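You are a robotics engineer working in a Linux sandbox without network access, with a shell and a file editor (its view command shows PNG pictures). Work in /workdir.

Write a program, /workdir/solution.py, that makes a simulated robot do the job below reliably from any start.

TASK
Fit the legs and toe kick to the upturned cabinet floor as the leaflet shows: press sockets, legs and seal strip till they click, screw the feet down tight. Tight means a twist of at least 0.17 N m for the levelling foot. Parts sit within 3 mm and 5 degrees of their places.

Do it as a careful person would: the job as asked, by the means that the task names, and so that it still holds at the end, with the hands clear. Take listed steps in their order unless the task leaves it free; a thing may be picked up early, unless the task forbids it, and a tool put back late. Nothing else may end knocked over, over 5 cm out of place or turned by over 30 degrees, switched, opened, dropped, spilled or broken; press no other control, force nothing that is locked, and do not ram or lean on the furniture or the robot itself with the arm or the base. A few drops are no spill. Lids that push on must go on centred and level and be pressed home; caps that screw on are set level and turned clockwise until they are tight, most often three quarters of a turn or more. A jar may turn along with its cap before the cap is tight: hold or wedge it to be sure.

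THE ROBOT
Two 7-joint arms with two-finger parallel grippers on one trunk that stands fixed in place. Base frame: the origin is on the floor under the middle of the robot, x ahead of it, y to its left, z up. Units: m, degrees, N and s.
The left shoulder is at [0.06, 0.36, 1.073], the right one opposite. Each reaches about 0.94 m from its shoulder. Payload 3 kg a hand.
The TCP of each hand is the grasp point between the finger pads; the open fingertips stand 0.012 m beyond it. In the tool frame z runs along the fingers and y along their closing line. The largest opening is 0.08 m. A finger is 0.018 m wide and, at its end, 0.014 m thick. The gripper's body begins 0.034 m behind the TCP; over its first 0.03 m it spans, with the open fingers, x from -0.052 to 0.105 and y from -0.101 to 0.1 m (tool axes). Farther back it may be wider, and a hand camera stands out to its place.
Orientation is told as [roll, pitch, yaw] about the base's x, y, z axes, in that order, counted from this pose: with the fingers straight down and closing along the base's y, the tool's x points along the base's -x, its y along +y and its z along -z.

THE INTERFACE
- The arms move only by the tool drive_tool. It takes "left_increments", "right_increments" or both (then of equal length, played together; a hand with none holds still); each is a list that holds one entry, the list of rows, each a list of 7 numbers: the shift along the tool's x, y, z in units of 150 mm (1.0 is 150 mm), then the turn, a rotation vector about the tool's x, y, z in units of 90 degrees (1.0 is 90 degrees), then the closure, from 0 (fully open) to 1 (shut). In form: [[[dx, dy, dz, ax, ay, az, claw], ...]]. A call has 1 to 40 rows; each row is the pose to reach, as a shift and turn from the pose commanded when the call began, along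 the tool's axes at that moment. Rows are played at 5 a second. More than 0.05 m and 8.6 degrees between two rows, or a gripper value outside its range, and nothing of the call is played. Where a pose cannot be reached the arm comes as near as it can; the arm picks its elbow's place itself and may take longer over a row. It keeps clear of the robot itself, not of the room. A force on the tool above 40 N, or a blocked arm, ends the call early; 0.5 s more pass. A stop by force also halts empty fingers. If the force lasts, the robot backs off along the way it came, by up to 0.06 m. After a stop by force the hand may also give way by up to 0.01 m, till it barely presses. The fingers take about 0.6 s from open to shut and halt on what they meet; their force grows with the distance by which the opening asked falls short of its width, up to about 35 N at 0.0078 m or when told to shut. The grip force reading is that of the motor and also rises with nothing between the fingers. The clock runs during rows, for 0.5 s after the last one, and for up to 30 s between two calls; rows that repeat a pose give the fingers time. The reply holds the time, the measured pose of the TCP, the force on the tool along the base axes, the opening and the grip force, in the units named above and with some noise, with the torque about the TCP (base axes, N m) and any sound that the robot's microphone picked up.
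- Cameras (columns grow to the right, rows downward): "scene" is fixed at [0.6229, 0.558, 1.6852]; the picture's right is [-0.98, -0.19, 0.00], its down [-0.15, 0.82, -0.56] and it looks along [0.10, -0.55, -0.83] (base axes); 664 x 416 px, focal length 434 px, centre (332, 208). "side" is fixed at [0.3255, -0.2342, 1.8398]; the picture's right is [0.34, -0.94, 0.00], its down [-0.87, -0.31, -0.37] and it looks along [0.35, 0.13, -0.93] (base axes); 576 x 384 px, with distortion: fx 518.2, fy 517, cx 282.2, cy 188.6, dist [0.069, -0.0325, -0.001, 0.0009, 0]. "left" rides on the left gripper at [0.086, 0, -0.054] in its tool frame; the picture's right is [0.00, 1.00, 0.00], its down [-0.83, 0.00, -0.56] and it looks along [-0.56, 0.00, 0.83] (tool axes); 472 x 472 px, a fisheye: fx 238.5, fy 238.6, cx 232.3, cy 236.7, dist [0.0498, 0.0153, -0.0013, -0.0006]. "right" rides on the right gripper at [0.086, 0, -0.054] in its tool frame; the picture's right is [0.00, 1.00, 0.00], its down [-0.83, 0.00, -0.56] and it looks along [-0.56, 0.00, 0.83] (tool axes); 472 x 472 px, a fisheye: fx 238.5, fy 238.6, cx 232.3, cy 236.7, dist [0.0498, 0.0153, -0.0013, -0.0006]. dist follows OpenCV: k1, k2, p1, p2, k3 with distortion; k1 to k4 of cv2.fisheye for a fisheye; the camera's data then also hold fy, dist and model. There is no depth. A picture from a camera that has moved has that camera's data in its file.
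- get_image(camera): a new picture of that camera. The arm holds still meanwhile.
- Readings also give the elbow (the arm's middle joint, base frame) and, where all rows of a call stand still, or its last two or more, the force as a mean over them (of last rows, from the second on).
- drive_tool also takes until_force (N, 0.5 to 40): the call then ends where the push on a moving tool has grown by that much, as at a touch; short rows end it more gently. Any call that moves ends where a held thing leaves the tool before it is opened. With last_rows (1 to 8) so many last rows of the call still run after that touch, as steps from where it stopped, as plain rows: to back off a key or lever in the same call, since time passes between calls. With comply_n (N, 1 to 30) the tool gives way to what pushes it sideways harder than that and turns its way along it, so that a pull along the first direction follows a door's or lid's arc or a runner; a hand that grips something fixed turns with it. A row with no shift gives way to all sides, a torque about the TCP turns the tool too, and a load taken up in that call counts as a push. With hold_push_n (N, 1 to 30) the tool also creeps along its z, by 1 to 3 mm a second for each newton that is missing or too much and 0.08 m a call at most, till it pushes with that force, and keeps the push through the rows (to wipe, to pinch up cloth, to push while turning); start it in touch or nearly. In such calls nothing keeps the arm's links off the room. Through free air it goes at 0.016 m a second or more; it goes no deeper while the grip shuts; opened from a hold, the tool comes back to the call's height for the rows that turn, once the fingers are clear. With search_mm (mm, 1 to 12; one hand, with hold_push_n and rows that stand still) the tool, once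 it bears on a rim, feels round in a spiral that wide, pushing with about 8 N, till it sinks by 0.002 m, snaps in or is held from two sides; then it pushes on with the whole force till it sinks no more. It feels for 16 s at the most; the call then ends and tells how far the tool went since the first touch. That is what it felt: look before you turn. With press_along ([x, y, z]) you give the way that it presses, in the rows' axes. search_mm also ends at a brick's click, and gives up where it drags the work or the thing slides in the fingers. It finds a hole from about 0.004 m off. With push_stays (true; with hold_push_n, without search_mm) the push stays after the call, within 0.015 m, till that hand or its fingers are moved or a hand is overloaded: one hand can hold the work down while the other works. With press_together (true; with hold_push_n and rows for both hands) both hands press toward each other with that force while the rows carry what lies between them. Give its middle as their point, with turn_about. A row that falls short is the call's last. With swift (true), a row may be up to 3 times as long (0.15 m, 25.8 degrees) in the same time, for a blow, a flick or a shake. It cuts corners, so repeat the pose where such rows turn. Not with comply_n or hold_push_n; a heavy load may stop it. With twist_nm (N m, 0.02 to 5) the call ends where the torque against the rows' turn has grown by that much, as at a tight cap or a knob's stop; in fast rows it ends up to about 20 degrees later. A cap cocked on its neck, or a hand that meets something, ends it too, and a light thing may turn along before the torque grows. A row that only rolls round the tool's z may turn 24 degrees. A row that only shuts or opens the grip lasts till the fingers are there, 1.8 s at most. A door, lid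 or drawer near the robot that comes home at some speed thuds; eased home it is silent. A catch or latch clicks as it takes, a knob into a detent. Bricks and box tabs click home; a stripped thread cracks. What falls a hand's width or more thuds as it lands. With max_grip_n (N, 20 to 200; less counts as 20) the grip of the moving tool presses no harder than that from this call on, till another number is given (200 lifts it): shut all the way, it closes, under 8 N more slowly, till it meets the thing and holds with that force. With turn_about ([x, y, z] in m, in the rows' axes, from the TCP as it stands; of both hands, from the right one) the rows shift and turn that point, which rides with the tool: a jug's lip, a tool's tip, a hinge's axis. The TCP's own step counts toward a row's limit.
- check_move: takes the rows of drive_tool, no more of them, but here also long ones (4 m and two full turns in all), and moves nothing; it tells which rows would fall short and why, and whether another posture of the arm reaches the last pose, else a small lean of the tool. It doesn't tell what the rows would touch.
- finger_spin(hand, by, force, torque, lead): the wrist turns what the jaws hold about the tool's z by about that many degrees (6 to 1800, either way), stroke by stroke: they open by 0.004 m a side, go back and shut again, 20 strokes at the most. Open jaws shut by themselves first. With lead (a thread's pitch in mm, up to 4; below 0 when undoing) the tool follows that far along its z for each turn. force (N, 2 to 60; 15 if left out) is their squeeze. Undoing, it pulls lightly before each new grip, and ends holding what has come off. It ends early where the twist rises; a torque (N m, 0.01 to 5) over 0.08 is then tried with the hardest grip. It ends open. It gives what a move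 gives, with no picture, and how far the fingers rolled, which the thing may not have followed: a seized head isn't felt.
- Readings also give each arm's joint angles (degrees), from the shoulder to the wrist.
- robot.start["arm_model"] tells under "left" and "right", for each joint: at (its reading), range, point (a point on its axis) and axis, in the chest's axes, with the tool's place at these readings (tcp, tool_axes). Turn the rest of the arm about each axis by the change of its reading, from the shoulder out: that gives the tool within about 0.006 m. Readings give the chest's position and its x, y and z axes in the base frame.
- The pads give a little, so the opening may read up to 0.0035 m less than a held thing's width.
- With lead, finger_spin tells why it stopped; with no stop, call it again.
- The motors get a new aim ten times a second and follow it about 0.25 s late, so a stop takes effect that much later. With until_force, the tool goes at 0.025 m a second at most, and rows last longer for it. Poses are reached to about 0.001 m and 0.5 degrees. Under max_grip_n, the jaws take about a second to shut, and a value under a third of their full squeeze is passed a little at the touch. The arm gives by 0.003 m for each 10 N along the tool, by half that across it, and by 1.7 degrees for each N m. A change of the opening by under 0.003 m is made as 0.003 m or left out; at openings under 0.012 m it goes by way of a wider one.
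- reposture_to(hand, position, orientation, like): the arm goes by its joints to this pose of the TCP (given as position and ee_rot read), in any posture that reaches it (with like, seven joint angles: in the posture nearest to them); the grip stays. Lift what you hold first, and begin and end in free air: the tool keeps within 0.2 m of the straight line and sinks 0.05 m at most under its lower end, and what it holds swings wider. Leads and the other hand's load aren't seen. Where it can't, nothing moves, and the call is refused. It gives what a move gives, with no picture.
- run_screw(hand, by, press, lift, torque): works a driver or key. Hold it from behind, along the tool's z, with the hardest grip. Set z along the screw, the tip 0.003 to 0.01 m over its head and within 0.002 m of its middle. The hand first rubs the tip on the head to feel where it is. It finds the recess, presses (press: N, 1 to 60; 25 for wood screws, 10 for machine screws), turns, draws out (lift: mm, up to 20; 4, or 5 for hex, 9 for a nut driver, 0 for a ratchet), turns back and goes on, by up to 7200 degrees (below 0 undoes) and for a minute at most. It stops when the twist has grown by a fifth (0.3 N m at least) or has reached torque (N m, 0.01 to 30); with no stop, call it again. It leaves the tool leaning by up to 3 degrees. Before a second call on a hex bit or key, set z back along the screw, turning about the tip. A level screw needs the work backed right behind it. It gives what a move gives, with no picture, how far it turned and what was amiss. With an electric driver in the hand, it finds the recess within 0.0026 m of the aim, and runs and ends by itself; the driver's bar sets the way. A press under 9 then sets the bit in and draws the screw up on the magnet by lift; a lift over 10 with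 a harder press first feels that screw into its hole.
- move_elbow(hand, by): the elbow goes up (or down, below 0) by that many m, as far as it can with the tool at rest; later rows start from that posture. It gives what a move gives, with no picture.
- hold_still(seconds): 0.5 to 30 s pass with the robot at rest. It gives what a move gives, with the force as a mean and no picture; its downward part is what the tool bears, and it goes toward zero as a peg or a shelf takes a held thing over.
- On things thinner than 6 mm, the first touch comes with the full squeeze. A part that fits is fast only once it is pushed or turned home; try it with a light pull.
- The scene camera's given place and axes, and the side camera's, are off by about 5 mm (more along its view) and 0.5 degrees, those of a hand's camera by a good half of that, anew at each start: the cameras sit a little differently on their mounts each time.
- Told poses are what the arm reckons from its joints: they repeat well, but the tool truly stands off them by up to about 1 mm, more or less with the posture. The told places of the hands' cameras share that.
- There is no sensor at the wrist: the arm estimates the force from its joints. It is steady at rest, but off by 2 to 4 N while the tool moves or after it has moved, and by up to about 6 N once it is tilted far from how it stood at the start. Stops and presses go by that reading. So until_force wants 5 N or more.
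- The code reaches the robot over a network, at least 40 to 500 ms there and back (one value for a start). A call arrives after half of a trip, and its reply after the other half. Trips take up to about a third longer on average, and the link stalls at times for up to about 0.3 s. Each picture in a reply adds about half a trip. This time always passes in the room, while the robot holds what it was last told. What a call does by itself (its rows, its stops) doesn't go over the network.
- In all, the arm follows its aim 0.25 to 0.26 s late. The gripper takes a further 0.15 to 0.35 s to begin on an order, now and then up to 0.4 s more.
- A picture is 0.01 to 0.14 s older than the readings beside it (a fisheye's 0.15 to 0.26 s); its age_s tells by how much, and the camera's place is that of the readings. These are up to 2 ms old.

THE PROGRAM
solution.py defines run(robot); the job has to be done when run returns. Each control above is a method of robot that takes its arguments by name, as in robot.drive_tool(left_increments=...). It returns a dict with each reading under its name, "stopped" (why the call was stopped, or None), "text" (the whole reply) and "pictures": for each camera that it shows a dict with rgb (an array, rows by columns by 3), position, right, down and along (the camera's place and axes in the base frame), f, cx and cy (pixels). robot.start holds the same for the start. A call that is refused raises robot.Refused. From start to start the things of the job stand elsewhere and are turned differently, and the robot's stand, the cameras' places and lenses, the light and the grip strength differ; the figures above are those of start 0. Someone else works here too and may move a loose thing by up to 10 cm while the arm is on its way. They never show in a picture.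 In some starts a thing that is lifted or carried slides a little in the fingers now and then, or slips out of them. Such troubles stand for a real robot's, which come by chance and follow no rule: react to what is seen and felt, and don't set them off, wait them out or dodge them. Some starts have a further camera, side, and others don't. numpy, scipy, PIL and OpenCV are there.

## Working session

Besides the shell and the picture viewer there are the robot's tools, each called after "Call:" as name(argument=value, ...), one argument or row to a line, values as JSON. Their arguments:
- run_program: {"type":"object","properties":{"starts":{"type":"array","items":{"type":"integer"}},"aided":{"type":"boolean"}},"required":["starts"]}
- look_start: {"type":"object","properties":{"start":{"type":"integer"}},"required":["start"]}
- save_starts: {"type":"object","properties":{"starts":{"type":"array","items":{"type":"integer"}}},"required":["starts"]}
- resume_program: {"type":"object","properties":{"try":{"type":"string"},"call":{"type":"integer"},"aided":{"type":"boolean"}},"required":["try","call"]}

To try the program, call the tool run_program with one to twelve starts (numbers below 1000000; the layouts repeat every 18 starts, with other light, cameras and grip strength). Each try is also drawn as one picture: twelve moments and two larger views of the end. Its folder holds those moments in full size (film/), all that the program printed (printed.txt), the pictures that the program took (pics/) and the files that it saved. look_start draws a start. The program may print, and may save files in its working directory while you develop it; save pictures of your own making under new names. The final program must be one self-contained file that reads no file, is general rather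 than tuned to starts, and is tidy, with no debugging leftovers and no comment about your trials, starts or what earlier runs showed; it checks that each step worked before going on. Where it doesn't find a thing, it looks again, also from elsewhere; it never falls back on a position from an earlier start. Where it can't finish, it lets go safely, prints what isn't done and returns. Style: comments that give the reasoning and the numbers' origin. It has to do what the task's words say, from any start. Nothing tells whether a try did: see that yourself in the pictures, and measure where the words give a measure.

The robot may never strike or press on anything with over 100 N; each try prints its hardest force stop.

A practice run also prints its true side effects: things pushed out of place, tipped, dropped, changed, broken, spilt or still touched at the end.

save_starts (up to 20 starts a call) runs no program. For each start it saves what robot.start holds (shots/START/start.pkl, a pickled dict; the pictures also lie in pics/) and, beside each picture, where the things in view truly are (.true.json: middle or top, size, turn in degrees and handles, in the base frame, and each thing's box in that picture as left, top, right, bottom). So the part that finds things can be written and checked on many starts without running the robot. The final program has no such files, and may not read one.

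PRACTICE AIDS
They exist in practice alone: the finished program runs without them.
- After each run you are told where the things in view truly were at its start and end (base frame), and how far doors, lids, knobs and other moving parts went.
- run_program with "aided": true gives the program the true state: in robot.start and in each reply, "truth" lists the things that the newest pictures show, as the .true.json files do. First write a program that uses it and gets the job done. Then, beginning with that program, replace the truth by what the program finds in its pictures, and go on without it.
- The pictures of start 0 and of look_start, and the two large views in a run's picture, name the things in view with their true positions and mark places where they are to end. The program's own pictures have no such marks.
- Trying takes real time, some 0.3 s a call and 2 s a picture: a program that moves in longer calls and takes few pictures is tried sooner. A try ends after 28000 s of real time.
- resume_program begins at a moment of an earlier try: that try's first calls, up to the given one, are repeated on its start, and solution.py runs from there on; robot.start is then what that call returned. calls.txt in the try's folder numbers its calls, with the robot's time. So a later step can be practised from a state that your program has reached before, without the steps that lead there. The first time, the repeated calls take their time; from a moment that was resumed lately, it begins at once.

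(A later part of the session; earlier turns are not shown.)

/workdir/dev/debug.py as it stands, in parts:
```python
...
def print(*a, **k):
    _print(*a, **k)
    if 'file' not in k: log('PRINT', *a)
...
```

Call:
run_program(
  starts=[212,213,214,215,216,217,220,221,226,227,229,235],
)

```text
start 212: the program ran to its end; ended at 1523 s after 723 calls; force stops 0; side effects: none; picture: runs/064_start212/film.png
truly, at the start (base frame, m): toe kick board middle [0.697, -0.388, 0.76], turned 178.0 degrees; leg socket middle [0.583, 0.318, 0.74], turned 115.0 degrees; leg socket middle [0.713, 0.202, 0.74], turned -43.0 degrees; leg socket middle [0.542, 0.105, 0.74], turned 178.0 degrees; leg socket middle [0.746, 0.112, 0.74], turned 82.0 degrees; cabinet leg middle [0.644, 0.109, 0.736], turned 128.0 degrees; cabinet leg middle [0.7, 0.305, 0.736], turned 58.0 degrees; cabinet leg middle [0.539, 0.19, 0.736], turned 94.0 degrees; cabinet leg middle [0.921, 0.32, 0.736], turned -88.0 degrees; levelling foot middle [0.569, -0.305, 0.736], turned -95.0 degrees; levelling foot middle [0.697, -0.29, 0.736], turned -89.0 degrees; levelling foot middle [0.912, -0.31, 0.736], turned 94.0 degrees; levelling foot middle [0.819, -0.285, 0.736], turned 156.0 degrees; floor seal strip middle [0.761, -0.48, 0.73], turned 3.0 degrees; cabinet floor panel middle [0.688, -0.085, 0.729], turned -90.0 degrees; cabinet leg leaflet middle [0.934, -0.025, 0.853], turned -90.0 degrees
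truly, at the end (base frame, m): toe kick board middle [0.63, -0.085, 0.778], turned -90.0 degrees; leg socket middle [0.644, 0.009, 0.748], turned 90.0 degrees; leg socket middle [0.774, 0.009, 0.748], turned 0.0 degrees; leg socket middle [0.773, -0.181, 0.748], turned 90.0 degrees; leg socket middle [0.643, -0.181, 0.748], turned 90.0 degrees; cabinet leg middle [0.644, 0.009, 0.783], turned -76.0 degrees; cabinet leg middle [0.773, -0.181, 0.783], turned 60.0 degrees; cabinet leg middle [0.774, 0.009, 0.783], turned -61.0 degrees; cabinet leg middle [0.643, -0.181, 0.783], turned 21.0 degrees; levelling foot middle [0.774, 0.009, 0.824], turned -65.0 degrees; levelling foot middle [0.644, 0.009, 0.824], turned 17.0 degrees; levelling foot middle [0.643, -0.181, 0.824], turned -146.0 degrees; levelling foot middle [0.773, -0.181, 0.824], turned -99.0 degrees; floor seal strip middle [0.605, -0.085, 0.819], turned 90.0 degrees; door plank middle [0.655, 0.578, 0.732], turned 0.0 degrees; door plank middle [0.655, 0.503, 0.732], turned 0.0 degrees
Trouble: the socket is not where it was.
All parts are fitted.

start 213: the program ran to its end; ended at 2235 s after 1004 calls; force stops 1, the hardest at 40 N; side effects: none; picture: runs/064_start213/film.png
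truly, at the start (base frame, m): toe kick board middle [0.671, -0.373, 0.76], turned -4.0 degrees; leg socket middle [0.736, 0.217, 0.74], turned -74.0 degrees; leg socket middle [0.698, 0.106, 0.74], turned 43.0 degrees; leg socket middle [0.551, 0.088, 0.74], turned 87.0 degrees; leg socket middle [0.601, 0.257, 0.74], turned 32.0 degrees; cabinet leg middle [0.889, 0.267, 0.736], turned 174.0 degrees; cabinet leg middle [0.797, 0.363, 0.736], turned -76.0 degrees; cabinet leg middle [0.571, 0.167, 0.736], turned -138.0 degrees; cabinet leg middle [0.774, 0.095, 0.736], turned 148.0 degrees; levelling foot middle [0.567, -0.276, 0.736], turned -91.0 degrees; levelling foot middle [0.668, -0.285, 0.736], turned -104.0 degrees; levelling foot middle [0.777, -0.274, 0.736], turned -97.0 degrees; levelling foot middle [0.854, -0.377, 0.736], turned 73.0 degrees; floor seal strip middle [0.739, -0.484, 0.73], turned 0.0 degrees; cabinet floor panel middle [0.688, -0.085, 0.729], turned -90.0 degrees; door plank middle [0.655, 0.428, 0.732], turned 0.0 degrees
truly, at the end (base frame, m): toe kick board middle [0.63, -0.086, 0.778], turned -90.0 degrees; leg socket middle [0.642, -0.18, 0.748], turned -90.0 degrees; leg socket middle [0.643, 0.01, 0.748], turned 0.0 degrees; leg socket middle [0.772, -0.181, 0.748], turned 0.0 degrees; leg socket middle [0.773, 0.009, 0.748], turned 90.0 degrees; cabinet leg middle [0.642, -0.18, 0.783], turned 50.0 degrees; cabinet leg middle [0.773, 0.009, 0.783], turned 45.0 degrees; cabinet leg middle [0.772, -0.181, 0.783], turned 60.0 degrees; cabinet leg middle [0.643, 0.01, 0.783], turned 38.0 degrees; levelling foot middle [0.643, 0.01, 0.824], turned -36.0 degrees; levelling foot middle [0.772, -0.181, 0.824], turned -14.0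 degrees; levelling foot middle [0.773, 0.009, 0.824], turned 38.0 degrees; levelling foot middle [0.642, -0.18, 0.824], turned 2.0 degrees; floor seal strip middle [0.604, -0.086, 0.818], turned 90.0 degrees; door plank middle [0.655, 0.578, 0.732], turned 0.0 degrees; door plank middle [0.655, 0.503, 0.732], turned 0.0 degrees
Trouble: the socket slipped out of the left hand.
Trouble: the socket slipped out of the right hand.
Trouble: the socket slipped out of the left hand.
Trouble: the leg is not where it was.
Trouble: the right hand met something on its way to the toe kick.
All parts are fitted.

start 214: the program ran to its end; ended at 1277 s after 677 calls; force stops 0; side effects: none; picture: runs/064_start214/film.png
truly, at the start (base frame, m): toe kick board middle [0.668, -0.37, 0.76], turned -179.0 degrees; leg socket middle [0.628, 0.126, 0.74], turned -88.0 degrees; leg socket middle [0.59, 0.276, 0.74], turned -32.0 degrees; leg socket middle [0.757, 0.231, 0.74], turned 65.0 degrees; leg socket middle [0.757, 0.139, 0.74], turned -104.0 degrees; cabinet leg middle [0.834, 0.339, 0.736], turned -8.0 degrees; cabinet leg middle [0.667, 0.212, 0.736], turned 89.0 degrees; cabinet leg middle [0.85, 0.235, 0.736], turned 175.0 degrees; cabinet leg middle [0.542, 0.153, 0.736], turned 66.0 degrees; levelling foot middle [0.578, -0.278, 0.736], turned -177.0 degrees; levelling foot middle [0.669, -0.281, 0.736], turned -87.0 degrees; levelling foot middle [0.815, -0.287, 0.736], turned -82.0 degrees; levelling foot middle [0.902, -0.325, 0.736], turned 30.0 degrees; floor seal strip middle [0.678, -0.441, 0.73], turned 1.0 degrees; cabinet floor panel middle [0.688, -0.085, 0.729], turned -90.0 degrees; door plank middle [0.655, 0.428, 0.732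], turned 0.0 degrees
truly, at the end (base frame, m): toe kick board middle [0.629, -0.086, 0.778], turned -90.0 degrees; leg socket middle [0.772, -0.181, 0.748], turned -90.0 degrees; leg socket middle [0.642, -0.181, 0.748], turned 0.0 degrees; leg socket middle [0.772, 0.009, 0.748], turned 90.0 degrees; leg socket middle [0.642, 0.009, 0.748], turned -90.0 degrees; cabinet leg middle [0.772, -0.181, 0.783], turned 61.0 degrees; cabinet leg middle [0.642, 0.009, 0.783], turned -6.0 degrees; cabinet leg middle [0.642, -0.181, 0.783], turned 60.0 degrees; cabinet leg middle [0.772, 0.009, 0.783], turned -61.0 degrees; levelling foot middle [0.642, 0.009, 0.824], turned -101.0 degrees; levelling foot middle [0.772, -0.181, 0.824], turned 4.0 degrees; levelling foot middle [0.772, 0.009, 0.824], turned 68.0 degrees; levelling foot middle [0.642, -0.181, 0.824], turned 150.0 degrees; floor seal strip middle [0.604, -0.086, 0.819], turned 90.0 degrees; door plank middle [0.655, 0.578, 0.732], turned 0.0 degrees; door plank middle [0.655, 0.503, 0.732], turned 0.0 degrees
Trouble: the leg is not where it was.
All parts are fitted.

start 215: the program ran to its end; ended at 1429 s after 695 calls; force stops 0; side effects: none; picture: runs/064_start215/film.png
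truly, at the start (base frame, m): toe kick board middle [0.833, -0.386, 0.76], turned 175.0 degrees; leg socket middle [0.612, 0.123, 0.74], turned -36.0 degrees; leg socket middle [0.598, 0.295, 0.74], turned 69.0 degrees; leg socket middle [0.766, 0.126, 0.74], turned -98.0 degrees; leg socket middle [0.675, 0.208, 0.74], turned -79.0 degrees; cabinet leg middle [0.773, 0.222, 0.736], turned 156.0 degrees; cabinet leg middle [0.897, 0.263, 0.736], turned 32.0 degrees; cabinet leg middle [0.742, 0.364, 0.736], turned 164.0 degrees; cabinet leg middle [0.825, 0.326, 0.736], turned -85.0 degrees; levelling foot middle [0.64, -0.357, 0.736], turned 92.0 degrees; levelling foot middle [0.636, -0.269, 0.736], turned -87.0 degrees; levelling foot middle [0.861, -0.286, 0.736], turned 9.0 degrees; levelling foot middle [0.581, -0.435, 0.736], turned -57.0 degrees; floor seal strip middle [0.81, -0.493, 0.73], turned 171.0 degrees; door plank middle [0.655, 0.428, 0.732], turned 0.0 degrees; cabinet floor panel middle [0.688, -0.085, 0.729], turned -90.0 degrees
truly, at the end (base frame, m): toe kick board middle [0.629, -0.087, 0.778], turned -90.0 degrees; leg socket middle [0.772, -0.181, 0.748], turned -90.0 degrees; leg socket middle [0.772, 0.009, 0.748], turned 90.0 degrees; leg socket middle [0.642, -0.181, 0.748], turned -90.0 degrees; leg socket middle [0.642, 0.009, 0.748], turned -90.0 degrees; cabinet leg middle [0.642, 0.009, 0.783], turned 75.0 degrees; cabinet leg middle [0.642, -0.181, 0.783], turned 99.0 degrees; cabinet leg middle [0.772, 0.009, 0.783], turned 120.0 degrees; cabinet leg middle [0.772, -0.181, 0.783], turned 61.0 degrees; levelling foot middle [0.772, 0.009, 0.824], turned -118.0 degrees; levelling foot middle [0.642, 0.009, 0.824], turned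 18.0 degrees; levelling foot middle [0.642, -0.181, 0.824], turned 134.0 degrees; levelling foot middle [0.772, -0.181, 0.824], turned 78.0 degrees; floor seal strip middle [0.604, -0.087, 0.818], turned -90.0 degrees; door plank middle [0.655, 0.578, 0.732], turned 0.0 degrees; door plank middle [0.655, 0.503, 0.732], turned 0.0 degrees
Trouble: there is less room round the leg than it seemed.
All parts are fitted.

start 216: the program ran to its end; ended at 1592 s after 766 calls; force stops 0; side effects: none; picture: runs/064_start216/film.png
truly, at the start (base frame, m): toe kick board middle [0.692, -0.388, 0.76], turned -180.0 degrees; leg socket middle [0.612, 0.118, 0.74], turned 137.0 degrees; leg socket middle [0.78, 0.343, 0.74], turned -28.0 degrees; leg socket middle [0.708, 0.124, 0.74], turned 65.0 degrees; leg socket middle [0.925, 0.328, 0.74], turned -129.0 degrees; cabinet leg middle [0.706, 0.285, 0.736], turned -97.0 degrees; cabinet leg middle [0.811, 0.25, 0.736], turned 162.0 degrees; cabinet leg middle [0.917, 0.25, 0.736], turned 176.0 degrees; cabinet leg middle [0.606, 0.235, 0.736], turned 99.0 degrees; levelling foot middle [0.583, -0.266, 0.736], turned -175.0 degrees; levelling foot middle [0.653, -0.294, 0.736], turned -93.0 degrees; levelling foot middle [0.784, -0.295, 0.736], turned 34.0 degrees; levelling foot middle [0.891, -0.347, 0.736], turned -23.0 degrees; floor seal strip middle [0.7, -0.488, 0.73], turned 171.0 degrees; cabinet floor panel middle [0.688, -0.085, 0.729], turned -90.0 degrees; door plank middle [0.655, 0.428, 0.732], turned 0.0 degrees
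truly, at the end (base frame, m): toe kick board middle [0.63, -0.086, 0.778], turned -90.0 degrees; leg socket middle [0.772, 0.009, 0.748], turned -180.0 degrees; leg socket middle [0.642, 0.009, 0.748], turned -90.0 degrees; leg socket middle [0.772, -0.181, 0.748], turned 90.0 degrees; leg socket middle [0.642, -0.181, 0.748], turned 180.0 degrees; cabinet leg middle [0.772, 0.009, 0.783], turned 30.0 degrees; cabinet leg middle [0.772, -0.181, 0.783], turned 60.0 degrees; cabinet leg middle [0.642, -0.181, 0.783], turned 22.0 degrees; cabinet leg middle [0.642, 0.009, 0.783], turned -66.0 degrees; levelling foot middle [0.642, 0.009, 0.824], turned 79.0 degrees; levelling foot middle [0.772, -0.181, 0.824], turned -48.0 degrees; levelling foot middle [0.772, 0.009, 0.824], turned -161.0 degrees; levelling foot middle [0.642, -0.181, 0.824], turned 118.0 degrees; floor seal strip middle [0.605, -0.086, 0.818], turned 90.0 degrees; door plank middle [0.655, 0.503, 0.732], turned 0.0 degrees; door plank middle [0.655, 0.428, 0.732], turned 0.0 degrees
Trouble: the leg slipped out of the left hand.
Trouble: the seal strip has slid in the right hand.
Trouble: the seal strip has slid in the right hand.
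All parts are fitted.

start 217: the program ran to its end; ended at 1659 s after 744 calls; force stops 0; side effects: none; picture: runs/064_start217/film.png
truly, at the start (base frame, m): toe kick board middle [0.774, -0.394, 0.76], turned -179.0 degrees; leg socket middle [0.568, 0.317, 0.74], turned 157.0 degrees; leg socket middle [0.768, 0.133, 0.74], turned -166.0 degrees; leg socket middle [0.561, 0.198, 0.74], turned 110.0 degrees; leg socket middle [0.677, 0.357, 0.74], turned -87.0 degrees; cabinet leg middle [0.671, 0.221, 0.736], turned 48.0 degrees; cabinet leg middle [0.785, 0.236, 0.736], turned 95.0 degrees; cabinet leg middle [0.934, 0.252, 0.736], turned 170.0 degrees; cabinet leg middle [0.811, 0.355, 0.736], turned 75.0 degrees; levelling foot middle [0.571, -0.28, 0.736], turned -108.0 degrees; levelling foot middle [0.656, -0.285, 0.736], turned -73.0 degrees; levelling foot middle [0.742, -0.285, 0.736], turned -110.0 degrees; levelling foot middle [0.869, -0.288, 0.736], turned -110.0 degrees; floor seal strip middle [0.68, -0.502, 0.73], turned 0.0 degrees; cabinet floor panel middle [0.688, -0.085, 0.729], turned -90.0 degrees; door plank middle [0.655, 0.428, 0.732], turned 0.0 degrees
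truly, at the end (base frame, m): toe kick board middle [0.629, -0.086, 0.778], turned -90.0 degrees; leg socket middle [0.772, 0.009, 0.748], turned -180.0 degrees; leg socket middle [0.642, -0.181, 0.748], turned 180.0 degrees; leg socket middle [0.772, -0.181, 0.748], turned 90.0 degrees; leg socket middle [0.642, 0.009, 0.748], turned -90.0 degrees; cabinet leg middle [0.772, 0.009, 0.783], turned 35.0 degrees; cabinet leg middle [0.642, 0.009, 0.783], turned -14.0 degrees; cabinet leg middle [0.642, -0.181, 0.783], turned 118.0 degrees; cabinet leg middle [0.772, -0.181, 0.783], turned 59.0 degrees; levelling foot middle [0.642, 0.009, 0.824], turned 12.0 degrees; levelling foot middle [0.772, -0.181, 0.824], turned 2.0 degrees; levelling foot middle [0.772, 0.009, 0.824], turned 41.0 degrees; levelling foot middle [0.642, -0.181, 0.824], turned 116.0 degrees; floor seal strip middle [0.604, -0.086, 0.819], turned 90.0 degrees; door plank middle [0.655, 0.578, 0.732], turned 0.0 degrees; door plank middle [0.655, 0.503, 0.732], turned 0.0 degrees
Trouble: the leg slipped out of the left hand.
All parts are fitted.

start 220: the program ran to its end; ended at 1682 s after 754 calls; force stops 0; side effects: none; picture: runs/064_start220/film.png
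truly, at the start (base frame, m): toe kick board middle [0.694, -0.404, 0.76], turned 178.0 degrees; leg socket middle [0.689, 0.338, 0.74], turned 41.0 degrees; leg socket middle [0.57, 0.112, 0.74], turned 34.0 degrees; leg socket middle [0.579, 0.207, 0.74], turned 27.0 degrees; leg socket middle [0.572, 0.306, 0.74], turned 163.0 degrees; cabinet leg middle [0.731, 0.132, 0.736], turned -48.0 degrees; cabinet leg middle [0.873, 0.308, 0.736], turned 26.0 degrees; cabinet leg middle [0.755, 0.226, 0.736], turned -128.0 degrees; cabinet leg middle [0.654, 0.209, 0.736], turned -79.0 degrees; levelling foot middle [0.579, -0.321, 0.736], turned 86.0 degrees; levelling foot middle [0.678, -0.322, 0.736], turned -97.0 degrees; levelling foot middle [0.765, -0.311, 0.736], turned -94.0 degrees; levelling foot middle [0.94, -0.311, 0.736], turned -102.0 degrees; floor seal strip middle [0.665, -0.491, 0.73], turned 8.0 degrees; cabinet floor panel middle [0.688, -0.085, 0.729], turned -90.0 degrees
truly, at the end (base frame, m): toe kick board middle [0.629, -0.085, 0.778], turned -90.0 degrees; leg socket middle [0.642, -0.181, 0.748], turned -91.0 degrees; leg socket middle [0.772, -0.181, 0.748], turned 0.0 degrees; leg socket middle [0.643, 0.009, 0.748], turned -1.0 degrees; leg socket middle [0.773, 0.009, 0.748], turned -180.0 degrees; cabinet leg middle [0.643, 0.009, 0.783], turned 75.0 degrees; cabinet leg middle [0.642, -0.181, 0.783], turned 58.0 degrees; cabinet leg middle [0.772, -0.181, 0.783], turned 60.0 degrees; cabinet leg middle [0.773, 0.009, 0.783], turned 39.0 degrees; levelling foot middle [0.643, 0.009, 0.824], turned -139.0 degrees; levelling foot middle [0.773, 0.009, 0.824], turned 68.0 degrees; levelling foot middle [0.772, -0.181, 0.824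], turned 26.0 degrees; levelling foot middle [0.642, -0.181, 0.824], turned -159.0 degrees; floor seal strip middle [0.604, -0.085, 0.819], turned 90.0 degrees; door plank middle [0.655, 0.578, 0.732], turned 0.0 degrees; door plank middle [0.655, 0.503, 0.732], turned 0.0 degrees
Trouble: the socket slipped out of the left hand.
Trouble: the foot is not where it was.
All parts are fitted.

start 221: the program ran to its end; ended at 1730 s after 882 calls; force stops 0; side effects: none; picture: runs/064_start221/film.png
truly, at the start (base frame, m): toe kick board middle [0.79, -0.483, 0.76], turned 180.0 degrees; leg socket middle [0.741, 0.101, 0.74], turned 60.0 degrees; leg socket middle [0.674, 0.197, 0.74], turned -105.0 degrees; leg socket middle [0.688, 0.299, 0.74], turned -173.0 degrees; leg socket middle [0.91, 0.328, 0.74], turned 113.0 degrees; cabinet leg middle [0.616, 0.061, 0.736], turned -171.0 degrees; cabinet leg middle [0.58, 0.202, 0.736], turned -133.0 degrees; cabinet leg middle [0.773, 0.207, 0.736], turned 171.0 degrees; cabinet leg middle [0.837, 0.082, 0.736], turned 97.0 degrees; levelling foot middle [0.721, -0.399, 0.736], turned -67.0 degrees; levelling foot middle [0.735, -0.323, 0.736], turned -87.0 degrees; levelling foot middle [0.803, -0.37, 0.736], turned -2.0 degrees; levelling foot middle [0.902, -0.366, 0.736], turned -21.0 degrees; floor seal strip middle [0.747, -0.547, 0.73], turned -1.0 degrees; cabinet floor panel middle [0.738, -0.135, 0.729], turned -90.0 degrees
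truly, at the end (base frame, m): toe kick board middle [0.681, -0.135, 0.778], turned -90.0 degrees; leg socket middle [0.823, -0.039, 0.748], turned 0.0 degrees; leg socket middle [0.824, -0.229, 0.748], turned -90.0 degrees; leg socket middle [0.693, -0.04, 0.748], turned -180.0 degrees; leg socket middle [0.694, -0.23, 0.748], turned 0.0 degrees; cabinet leg middle [0.693, -0.04, 0.783], turned 76.0 degrees; cabinet leg middle [0.823, -0.039, 0.783], turned 31.0 degrees; cabinet leg middle [0.824, -0.229, 0.783], turned 65.0 degrees; cabinet leg middle [0.694, -0.23, 0.783], turned 70.0 degrees; levelling foot middle [0.823, -0.039, 0.824], turned -81.0 degrees; levelling foot middle [0.824, -0.229, 0.824], turned -12.0 degrees; levelling foot middle [0.693, -0.04, 0.824], turned 134.0 degrees; levelling foot middle [0.694, -0.23, 0.824], turned 114.0 degrees; floor seal strip middle [0.655, -0.135, 0.819], turned 90.0 degrees; door plank middle [0.705, 0.528, 0.732], turned 0.0 degrees; door plank middle [0.705, 0.453, 0.732], turned 0.0 degrees
Trouble: the toe kick is not where it was.
Trouble: there is less room round the toe kick than it seemed.
All parts are fitted.

start 226: the program ran to its end; ended at 1974 s after 852 calls; force stops 0; side effects: none; picture: runs/064_start226/film.png
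truly, at the start (base frame, m): toe kick board middle [0.682, -0.394, 0.76], turned 178.0 degrees; leg socket middle [0.684, 0.332, 0.74], turned 15.0 degrees; leg socket middle [0.758, 0.195, 0.74], turned -103.0 degrees; leg socket middle [0.615, 0.221, 0.74], turned 15.0 degrees; leg socket middle [0.583, 0.129, 0.74], turned 42.0 degrees; cabinet leg middle [0.577, 0.346, 0.736], turned 132.0 degrees; cabinet leg middle [0.55, 0.221, 0.736], turned 103.0 degrees; cabinet leg middle [0.822, 0.306, 0.736], turned 132.0 degrees; cabinet leg middle [0.933, 0.234, 0.736], turned -3.0 degrees; levelling foot middle [0.586, -0.291, 0.736], turned 50.0 degrees; levelling foot middle [0.681, -0.268, 0.736], turned -90.0 degrees; levelling foot middle [0.779, -0.28, 0.736], turned -80.0 degrees; levelling foot middle [0.913, -0.359, 0.736], turned 57.0 degrees; floor seal strip middle [0.772, -0.478, 0.73], turned -3.0 degrees; cabinet floor panel middle [0.688, -0.085, 0.729], turned -90.0 degrees; door plank middle [0.655, 0.428, 0.732], turned 0.0 degrees
truly, at the end (base frame, m): toe kick board middle [0.63, -0.085, 0.778], turned -90.0 degrees; leg socket middle [0.642, -0.18, 0.748], turned -90.0 degrees; leg socket middle [0.644, 0.01, 0.748], turned -90.0 degrees; leg socket middle [0.772, -0.181, 0.748], turned 179.0 degrees; leg socket middle [0.774, 0.009, 0.748], turned 90.0 degrees; cabinet leg middle [0.772, -0.181, 0.783], turned 180.0 degrees; cabinet leg middle [0.774, 0.009, 0.783], turned -60.0 degrees; cabinet leg middle [0.644, 0.01, 0.783], turned -55.0 degrees; cabinet leg middle [0.642, -0.18, 0.783], turned 94.0 degrees; levelling foot middle [0.772, -0.181, 0.824], turned 171.0 degrees; levelling foot middle [0.644, 0.01, 0.824], turned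 0.0 degrees; levelling foot middle [0.774, 0.009, 0.824], turned 84.0 degrees; levelling foot middle [0.642, -0.18, 0.824], turned -153.0 degrees; floor seal strip middle [0.605, -0.085, 0.819], turned 90.0 degrees; door plank middle [0.655, 0.578, 0.732], turned 0.0 degrees; door plank middle [0.655, 0.503, 0.732], turned 0.0 degrees
Trouble: the socket slipped out of the right hand.
Trouble: the right hand did not get hold of the socket.
Trouble: the right hand did not get hold of the socket.
Trouble: the socket is not where it was.
Trouble: the leg is not where it was.
All parts are fitted.

start 227: the program ran to its end; ended at 1506 s after 741 calls; force stops 0; side effects: none; picture: runs/064_start227/film.png
truly, at the start (base frame, m): toe kick board middle [0.695, -0.375, 0.76], turned -178.0 degrees; leg socket middle [0.673, 0.2, 0.74], turned 136.0 degrees; leg socket middle [0.606, 0.108, 0.74], turned 35.0 degrees; leg socket middle [0.735, 0.355, 0.74], turned 120.0 degrees; leg socket middle [0.779, 0.198, 0.74], turned 171.0 degrees; cabinet leg middle [0.771, 0.115, 0.736], turned 149.0 degrees; cabinet leg middle [0.786, 0.284, 0.736], turned 112.0 degrees; cabinet leg middle [0.612, 0.288, 0.736], turned -41.0 degrees; cabinet leg middle [0.93, 0.254, 0.736], turned -77.0 degrees; levelling foot middle [0.579, -0.279, 0.736], turned -4.0 degrees; levelling foot middle [0.658, -0.262, 0.736], turned -91.0 degrees; levelling foot middle [0.737, -0.265, 0.736], turned 84.0 degrees; levelling foot middle [0.917, -0.318, 0.736], turned 7.0 degrees; floor seal strip middle [0.745, -0.463, 0.73], turned 10.0 degrees; cabinet floor panel middle [0.688, -0.085, 0.729], turned -90.0 degrees; door plank middle [0.655, 0.428, 0.732],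 turned 0.0 degrees
truly, at the end (base frame, m): toe kick board middle [0.629, -0.086, 0.778], turned -90.0 degrees; leg socket middle [0.772, -0.181, 0.748], turned 180.0 degrees; leg socket middle [0.773, 0.009, 0.748], turned 90.0 degrees; leg socket middle [0.642, -0.181, 0.748], turned -1.0 degrees; leg socket middle [0.643, 0.009, 0.748], turned -180.0 degrees; cabinet leg middle [0.772, -0.181, 0.783], turned 60.0 degrees; cabinet leg middle [0.643, 0.009, 0.783], turned -179.0 degrees; cabinet leg middle [0.773, 0.009, 0.783], turned 30.0 degrees; cabinet leg middle [0.642, -0.181, 0.783], turned 26.0 degrees; levelling foot middle [0.773, 0.009, 0.824], turned 131.0 degrees; levelling foot middle [0.772, -0.181, 0.824], turned -46.0 degrees; levelling foot middle [0.643, 0.009, 0.824], turned 42.0 degrees; levelling foot middle [0.642, -0.181, 0.824], turned 127.0 degrees; floor seal strip middle [0.604, -0.086, 0.818], turned 90.0 degrees; door plank middle [0.655, 0.578, 0.732], turned 0.0 degrees; door plank middle [0.655, 0.503, 0.732], turned 0.0 degrees
All parts are fitted.

start 229: the program ran to its end; ended at 1484 s after 733 calls; force stops 1, the hardest at 41 N; side effects: none; picture: runs/064_start229/film.png
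truly, at the start (base frame, m): toe kick board middle [0.694, -0.401, 0.76], turned -175.0 degrees; leg socket middle [0.758, 0.143, 0.74], turned -165.0 degrees; leg socket middle [0.586, 0.12, 0.74], turned 83.0 degrees; leg socket middle [0.707, 0.345, 0.74], turned 164.0 degrees; leg socket middle [0.565, 0.216, 0.74], turned 173.0 degrees; cabinet leg middle [0.665, 0.109, 0.736], turned 104.0 degrees; cabinet leg middle [0.67, 0.242, 0.736], turned 50.0 degrees; cabinet leg middle [0.792, 0.311, 0.736], turned 64.0 degrees; cabinet leg middle [0.935, 0.294, 0.736], turned 67.0 degrees; levelling foot middle [0.595, -0.29, 0.736], turned -98.0 degrees; levelling foot middle [0.673, -0.299, 0.736], turned -85.0 degrees; levelling foot middle [0.756, -0.292, 0.736], turned -67.0 degrees; levelling foot middle [0.884, -0.38, 0.736], turned -136.0 degrees; floor seal strip middle [0.704, -0.488, 0.73], turned -174.0 degrees; cabinet floor panel middle [0.688, -0.085, 0.729], turned -90.0 degrees; door plank middle [0.655, 0.428, 0.732], turned 0.0 degrees
truly, at the end (base frame, m): toe kick board middle [0.63, -0.085, 0.778], turned -90.0 degrees; leg socket middle [0.642, -0.179, 0.748], turned -90.0 degrees; leg socket middle [0.772, -0.18, 0.748], turned 0.0 degrees; leg socket middle [0.643, 0.011, 0.748], turned 179.0 degrees; leg socket middle [0.773, 0.01, 0.748], turned 180.0 degrees; cabinet leg middle [0.773, 0.01, 0.783], turned -30.0 degrees; cabinet leg middle [0.772, -0.18, 0.783], turned 60.0 degrees; cabinet leg middle [0.643, 0.011, 0.783], turned 75.0 degrees; cabinet leg middle [0.642, -0.179, 0.783], turned 137.0 degrees; levelling foot middle [0.772, -0.18, 0.824], turned 22.0 degrees; levelling foot middle [0.643, 0.011, 0.824], turned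 21.0 degrees; levelling foot middle [0.773, 0.01, 0.824], turned 98.0 degrees; levelling foot middle [0.642, -0.179, 0.824], turned 29.0 degrees; floor seal strip middle [0.604, -0.084, 0.818], turned -90.0 degrees; door plank middle [0.655, 0.578, 0.732], turned 0.0 degrees; door plank middle [0.655, 0.503, 0.732], turned 0.0 degrees
Trouble: the left hand did not get hold of the socket.
All parts are fitted.

start 235: the program ran to its end; ended at 1355 s after 723 calls; force stops 0; side effects: none; picture: runs/064_start235/film.png
truly, at the start (base frame, m): toe kick board middle [0.774, -0.395, 0.76], turned -179.0 degrees; leg socket middle [0.568, 0.316, 0.74], turned 157.0 degrees; leg socket middle [0.768, 0.132, 0.74], turned -166.0 degrees; leg socket middle [0.561, 0.197, 0.74], turned 110.0 degrees; leg socket middle [0.677, 0.357, 0.74], turned -87.0 degrees; cabinet leg middle [0.671, 0.221, 0.736], turned 48.0 degrees; cabinet leg middle [0.785, 0.236, 0.736], turned 95.0 degrees; cabinet leg middle [0.934, 0.252, 0.736], turned 170.0 degrees; cabinet leg middle [0.811, 0.355, 0.736], turned 75.0 degrees; levelling foot middle [0.571, -0.28, 0.736], turned -108.0 degrees; levelling foot middle [0.656, -0.285, 0.736], turned -74.0 degrees; levelling foot middle [0.742, -0.285, 0.736], turned -110.0 degrees; levelling foot middle [0.869, -0.288, 0.736], turned -110.0 degrees; floor seal strip middle [0.68, -0.502, 0.73], turned 0.0 degrees; cabinet floor panel middle [0.688, -0.085, 0.729], turned -90.0 degrees; door plank middle [0.655, 0.428, 0.732], turned 0.0 degrees
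truly, at the end (base frame, m): toe kick board middle [0.629, -0.086, 0.778], turned -90.0 degrees; leg socket middle [0.772, 0.01, 0.748], turned -180.0 degrees; leg socket middle [0.642, 0.01, 0.748], turned 180.0 degrees; leg socket middle [0.773, -0.18, 0.748], turned 90.0 degrees; leg socket middle [0.643, -0.18, 0.748], turned -90.0 degrees; cabinet leg middle [0.772, 0.01, 0.783], turned 46.0 degrees; cabinet leg middle [0.642, 0.01, 0.783], turned 75.0 degrees; cabinet leg middle [0.643, -0.18, 0.783], turned 119.0 degrees; cabinet leg middle [0.773, -0.18, 0.783], turned 60.0 degrees; levelling foot middle [0.772, 0.01, 0.824], turned 42.0 degrees; levelling foot middle [0.642, 0.01, 0.824], turned 31.0 degrees; levelling foot middle [0.773, -0.18, 0.824], turned 11.0 degrees; levelling foot middle [0.643, -0.18, 0.824], turned 25.0 degrees; floor seal strip middle [0.604, -0.086, 0.819], turned 90.0 degrees; door plank middle [0.655, 0.578, 0.732], turned 0.0 degrees; door plank middle [0.655, 0.503, 0.732], turned 0.0 degrees
Trouble: the right hand did not get hold of the socket.
All parts are fitted.
```

View /workdir/runs/064_start213/film.png

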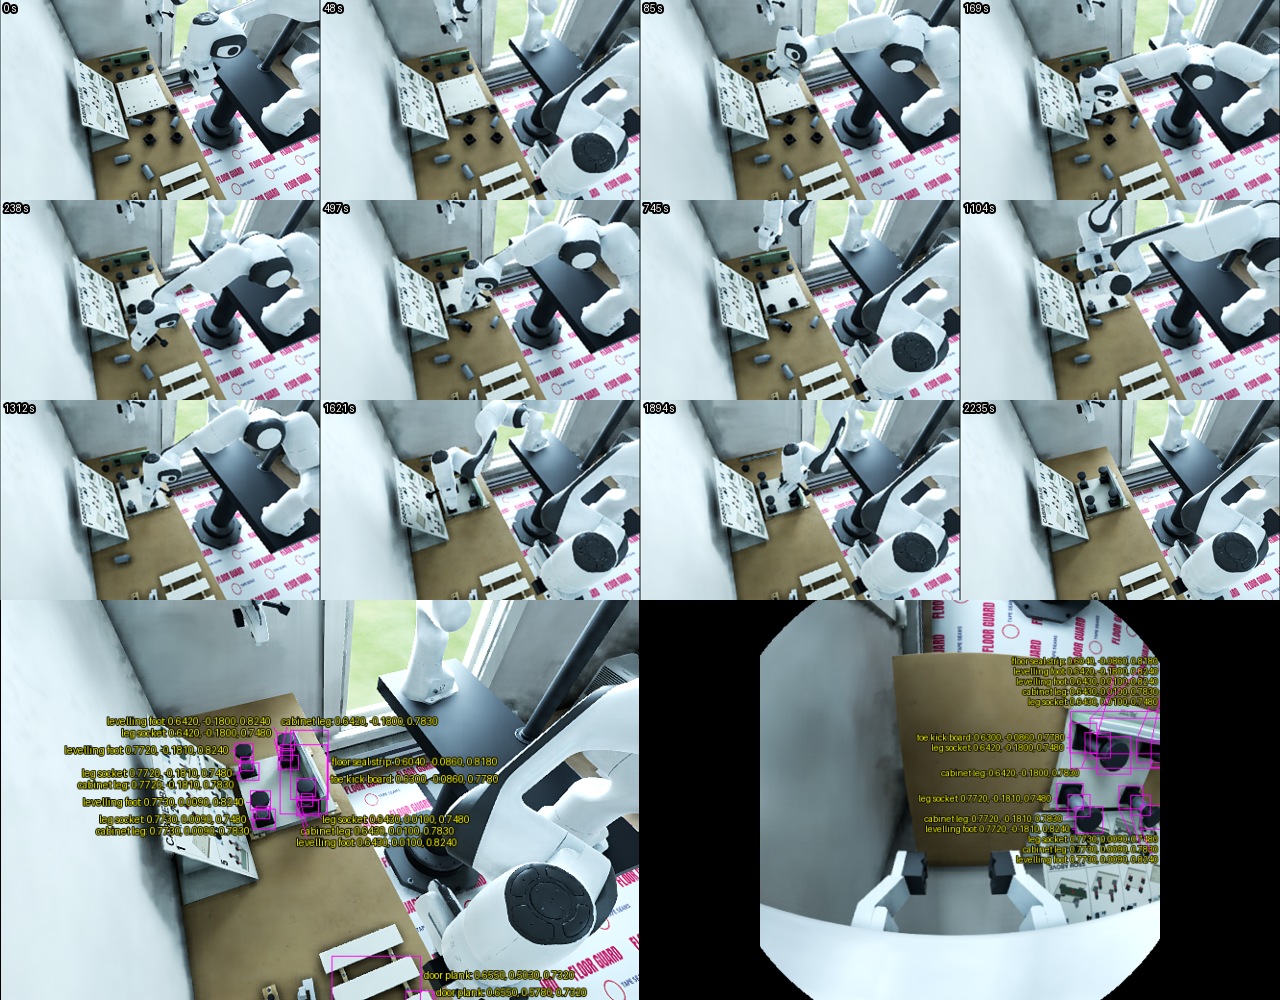

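```bash
cd /workdir; cmp solution.py runs/064_start235/solution.py && cmp solution.py runs/062_start200/solution.py && echo "same file as both batches"; grep -n -i "truth\|pickle\|debug\|np.load\|imread\|imwrite\|[^._]open(" solution.py | head; grep -c "print(" solution.py; for p in "slipped out" "met something" "did not get hold" "refused" "All parts are fitted"; do echo "$p: $(grep -l "$p" runs/062_*/printed.txt runs/064_*/printed.txt | wc -l) tries"; done
```

```text
same file as both batches
1247:    def open(self, opening):
2
slipped out: 9 tries
met something: 2 tries
did not get hold: 4 tries
refused: 1 tries
All parts are fitted: 24 tries
```

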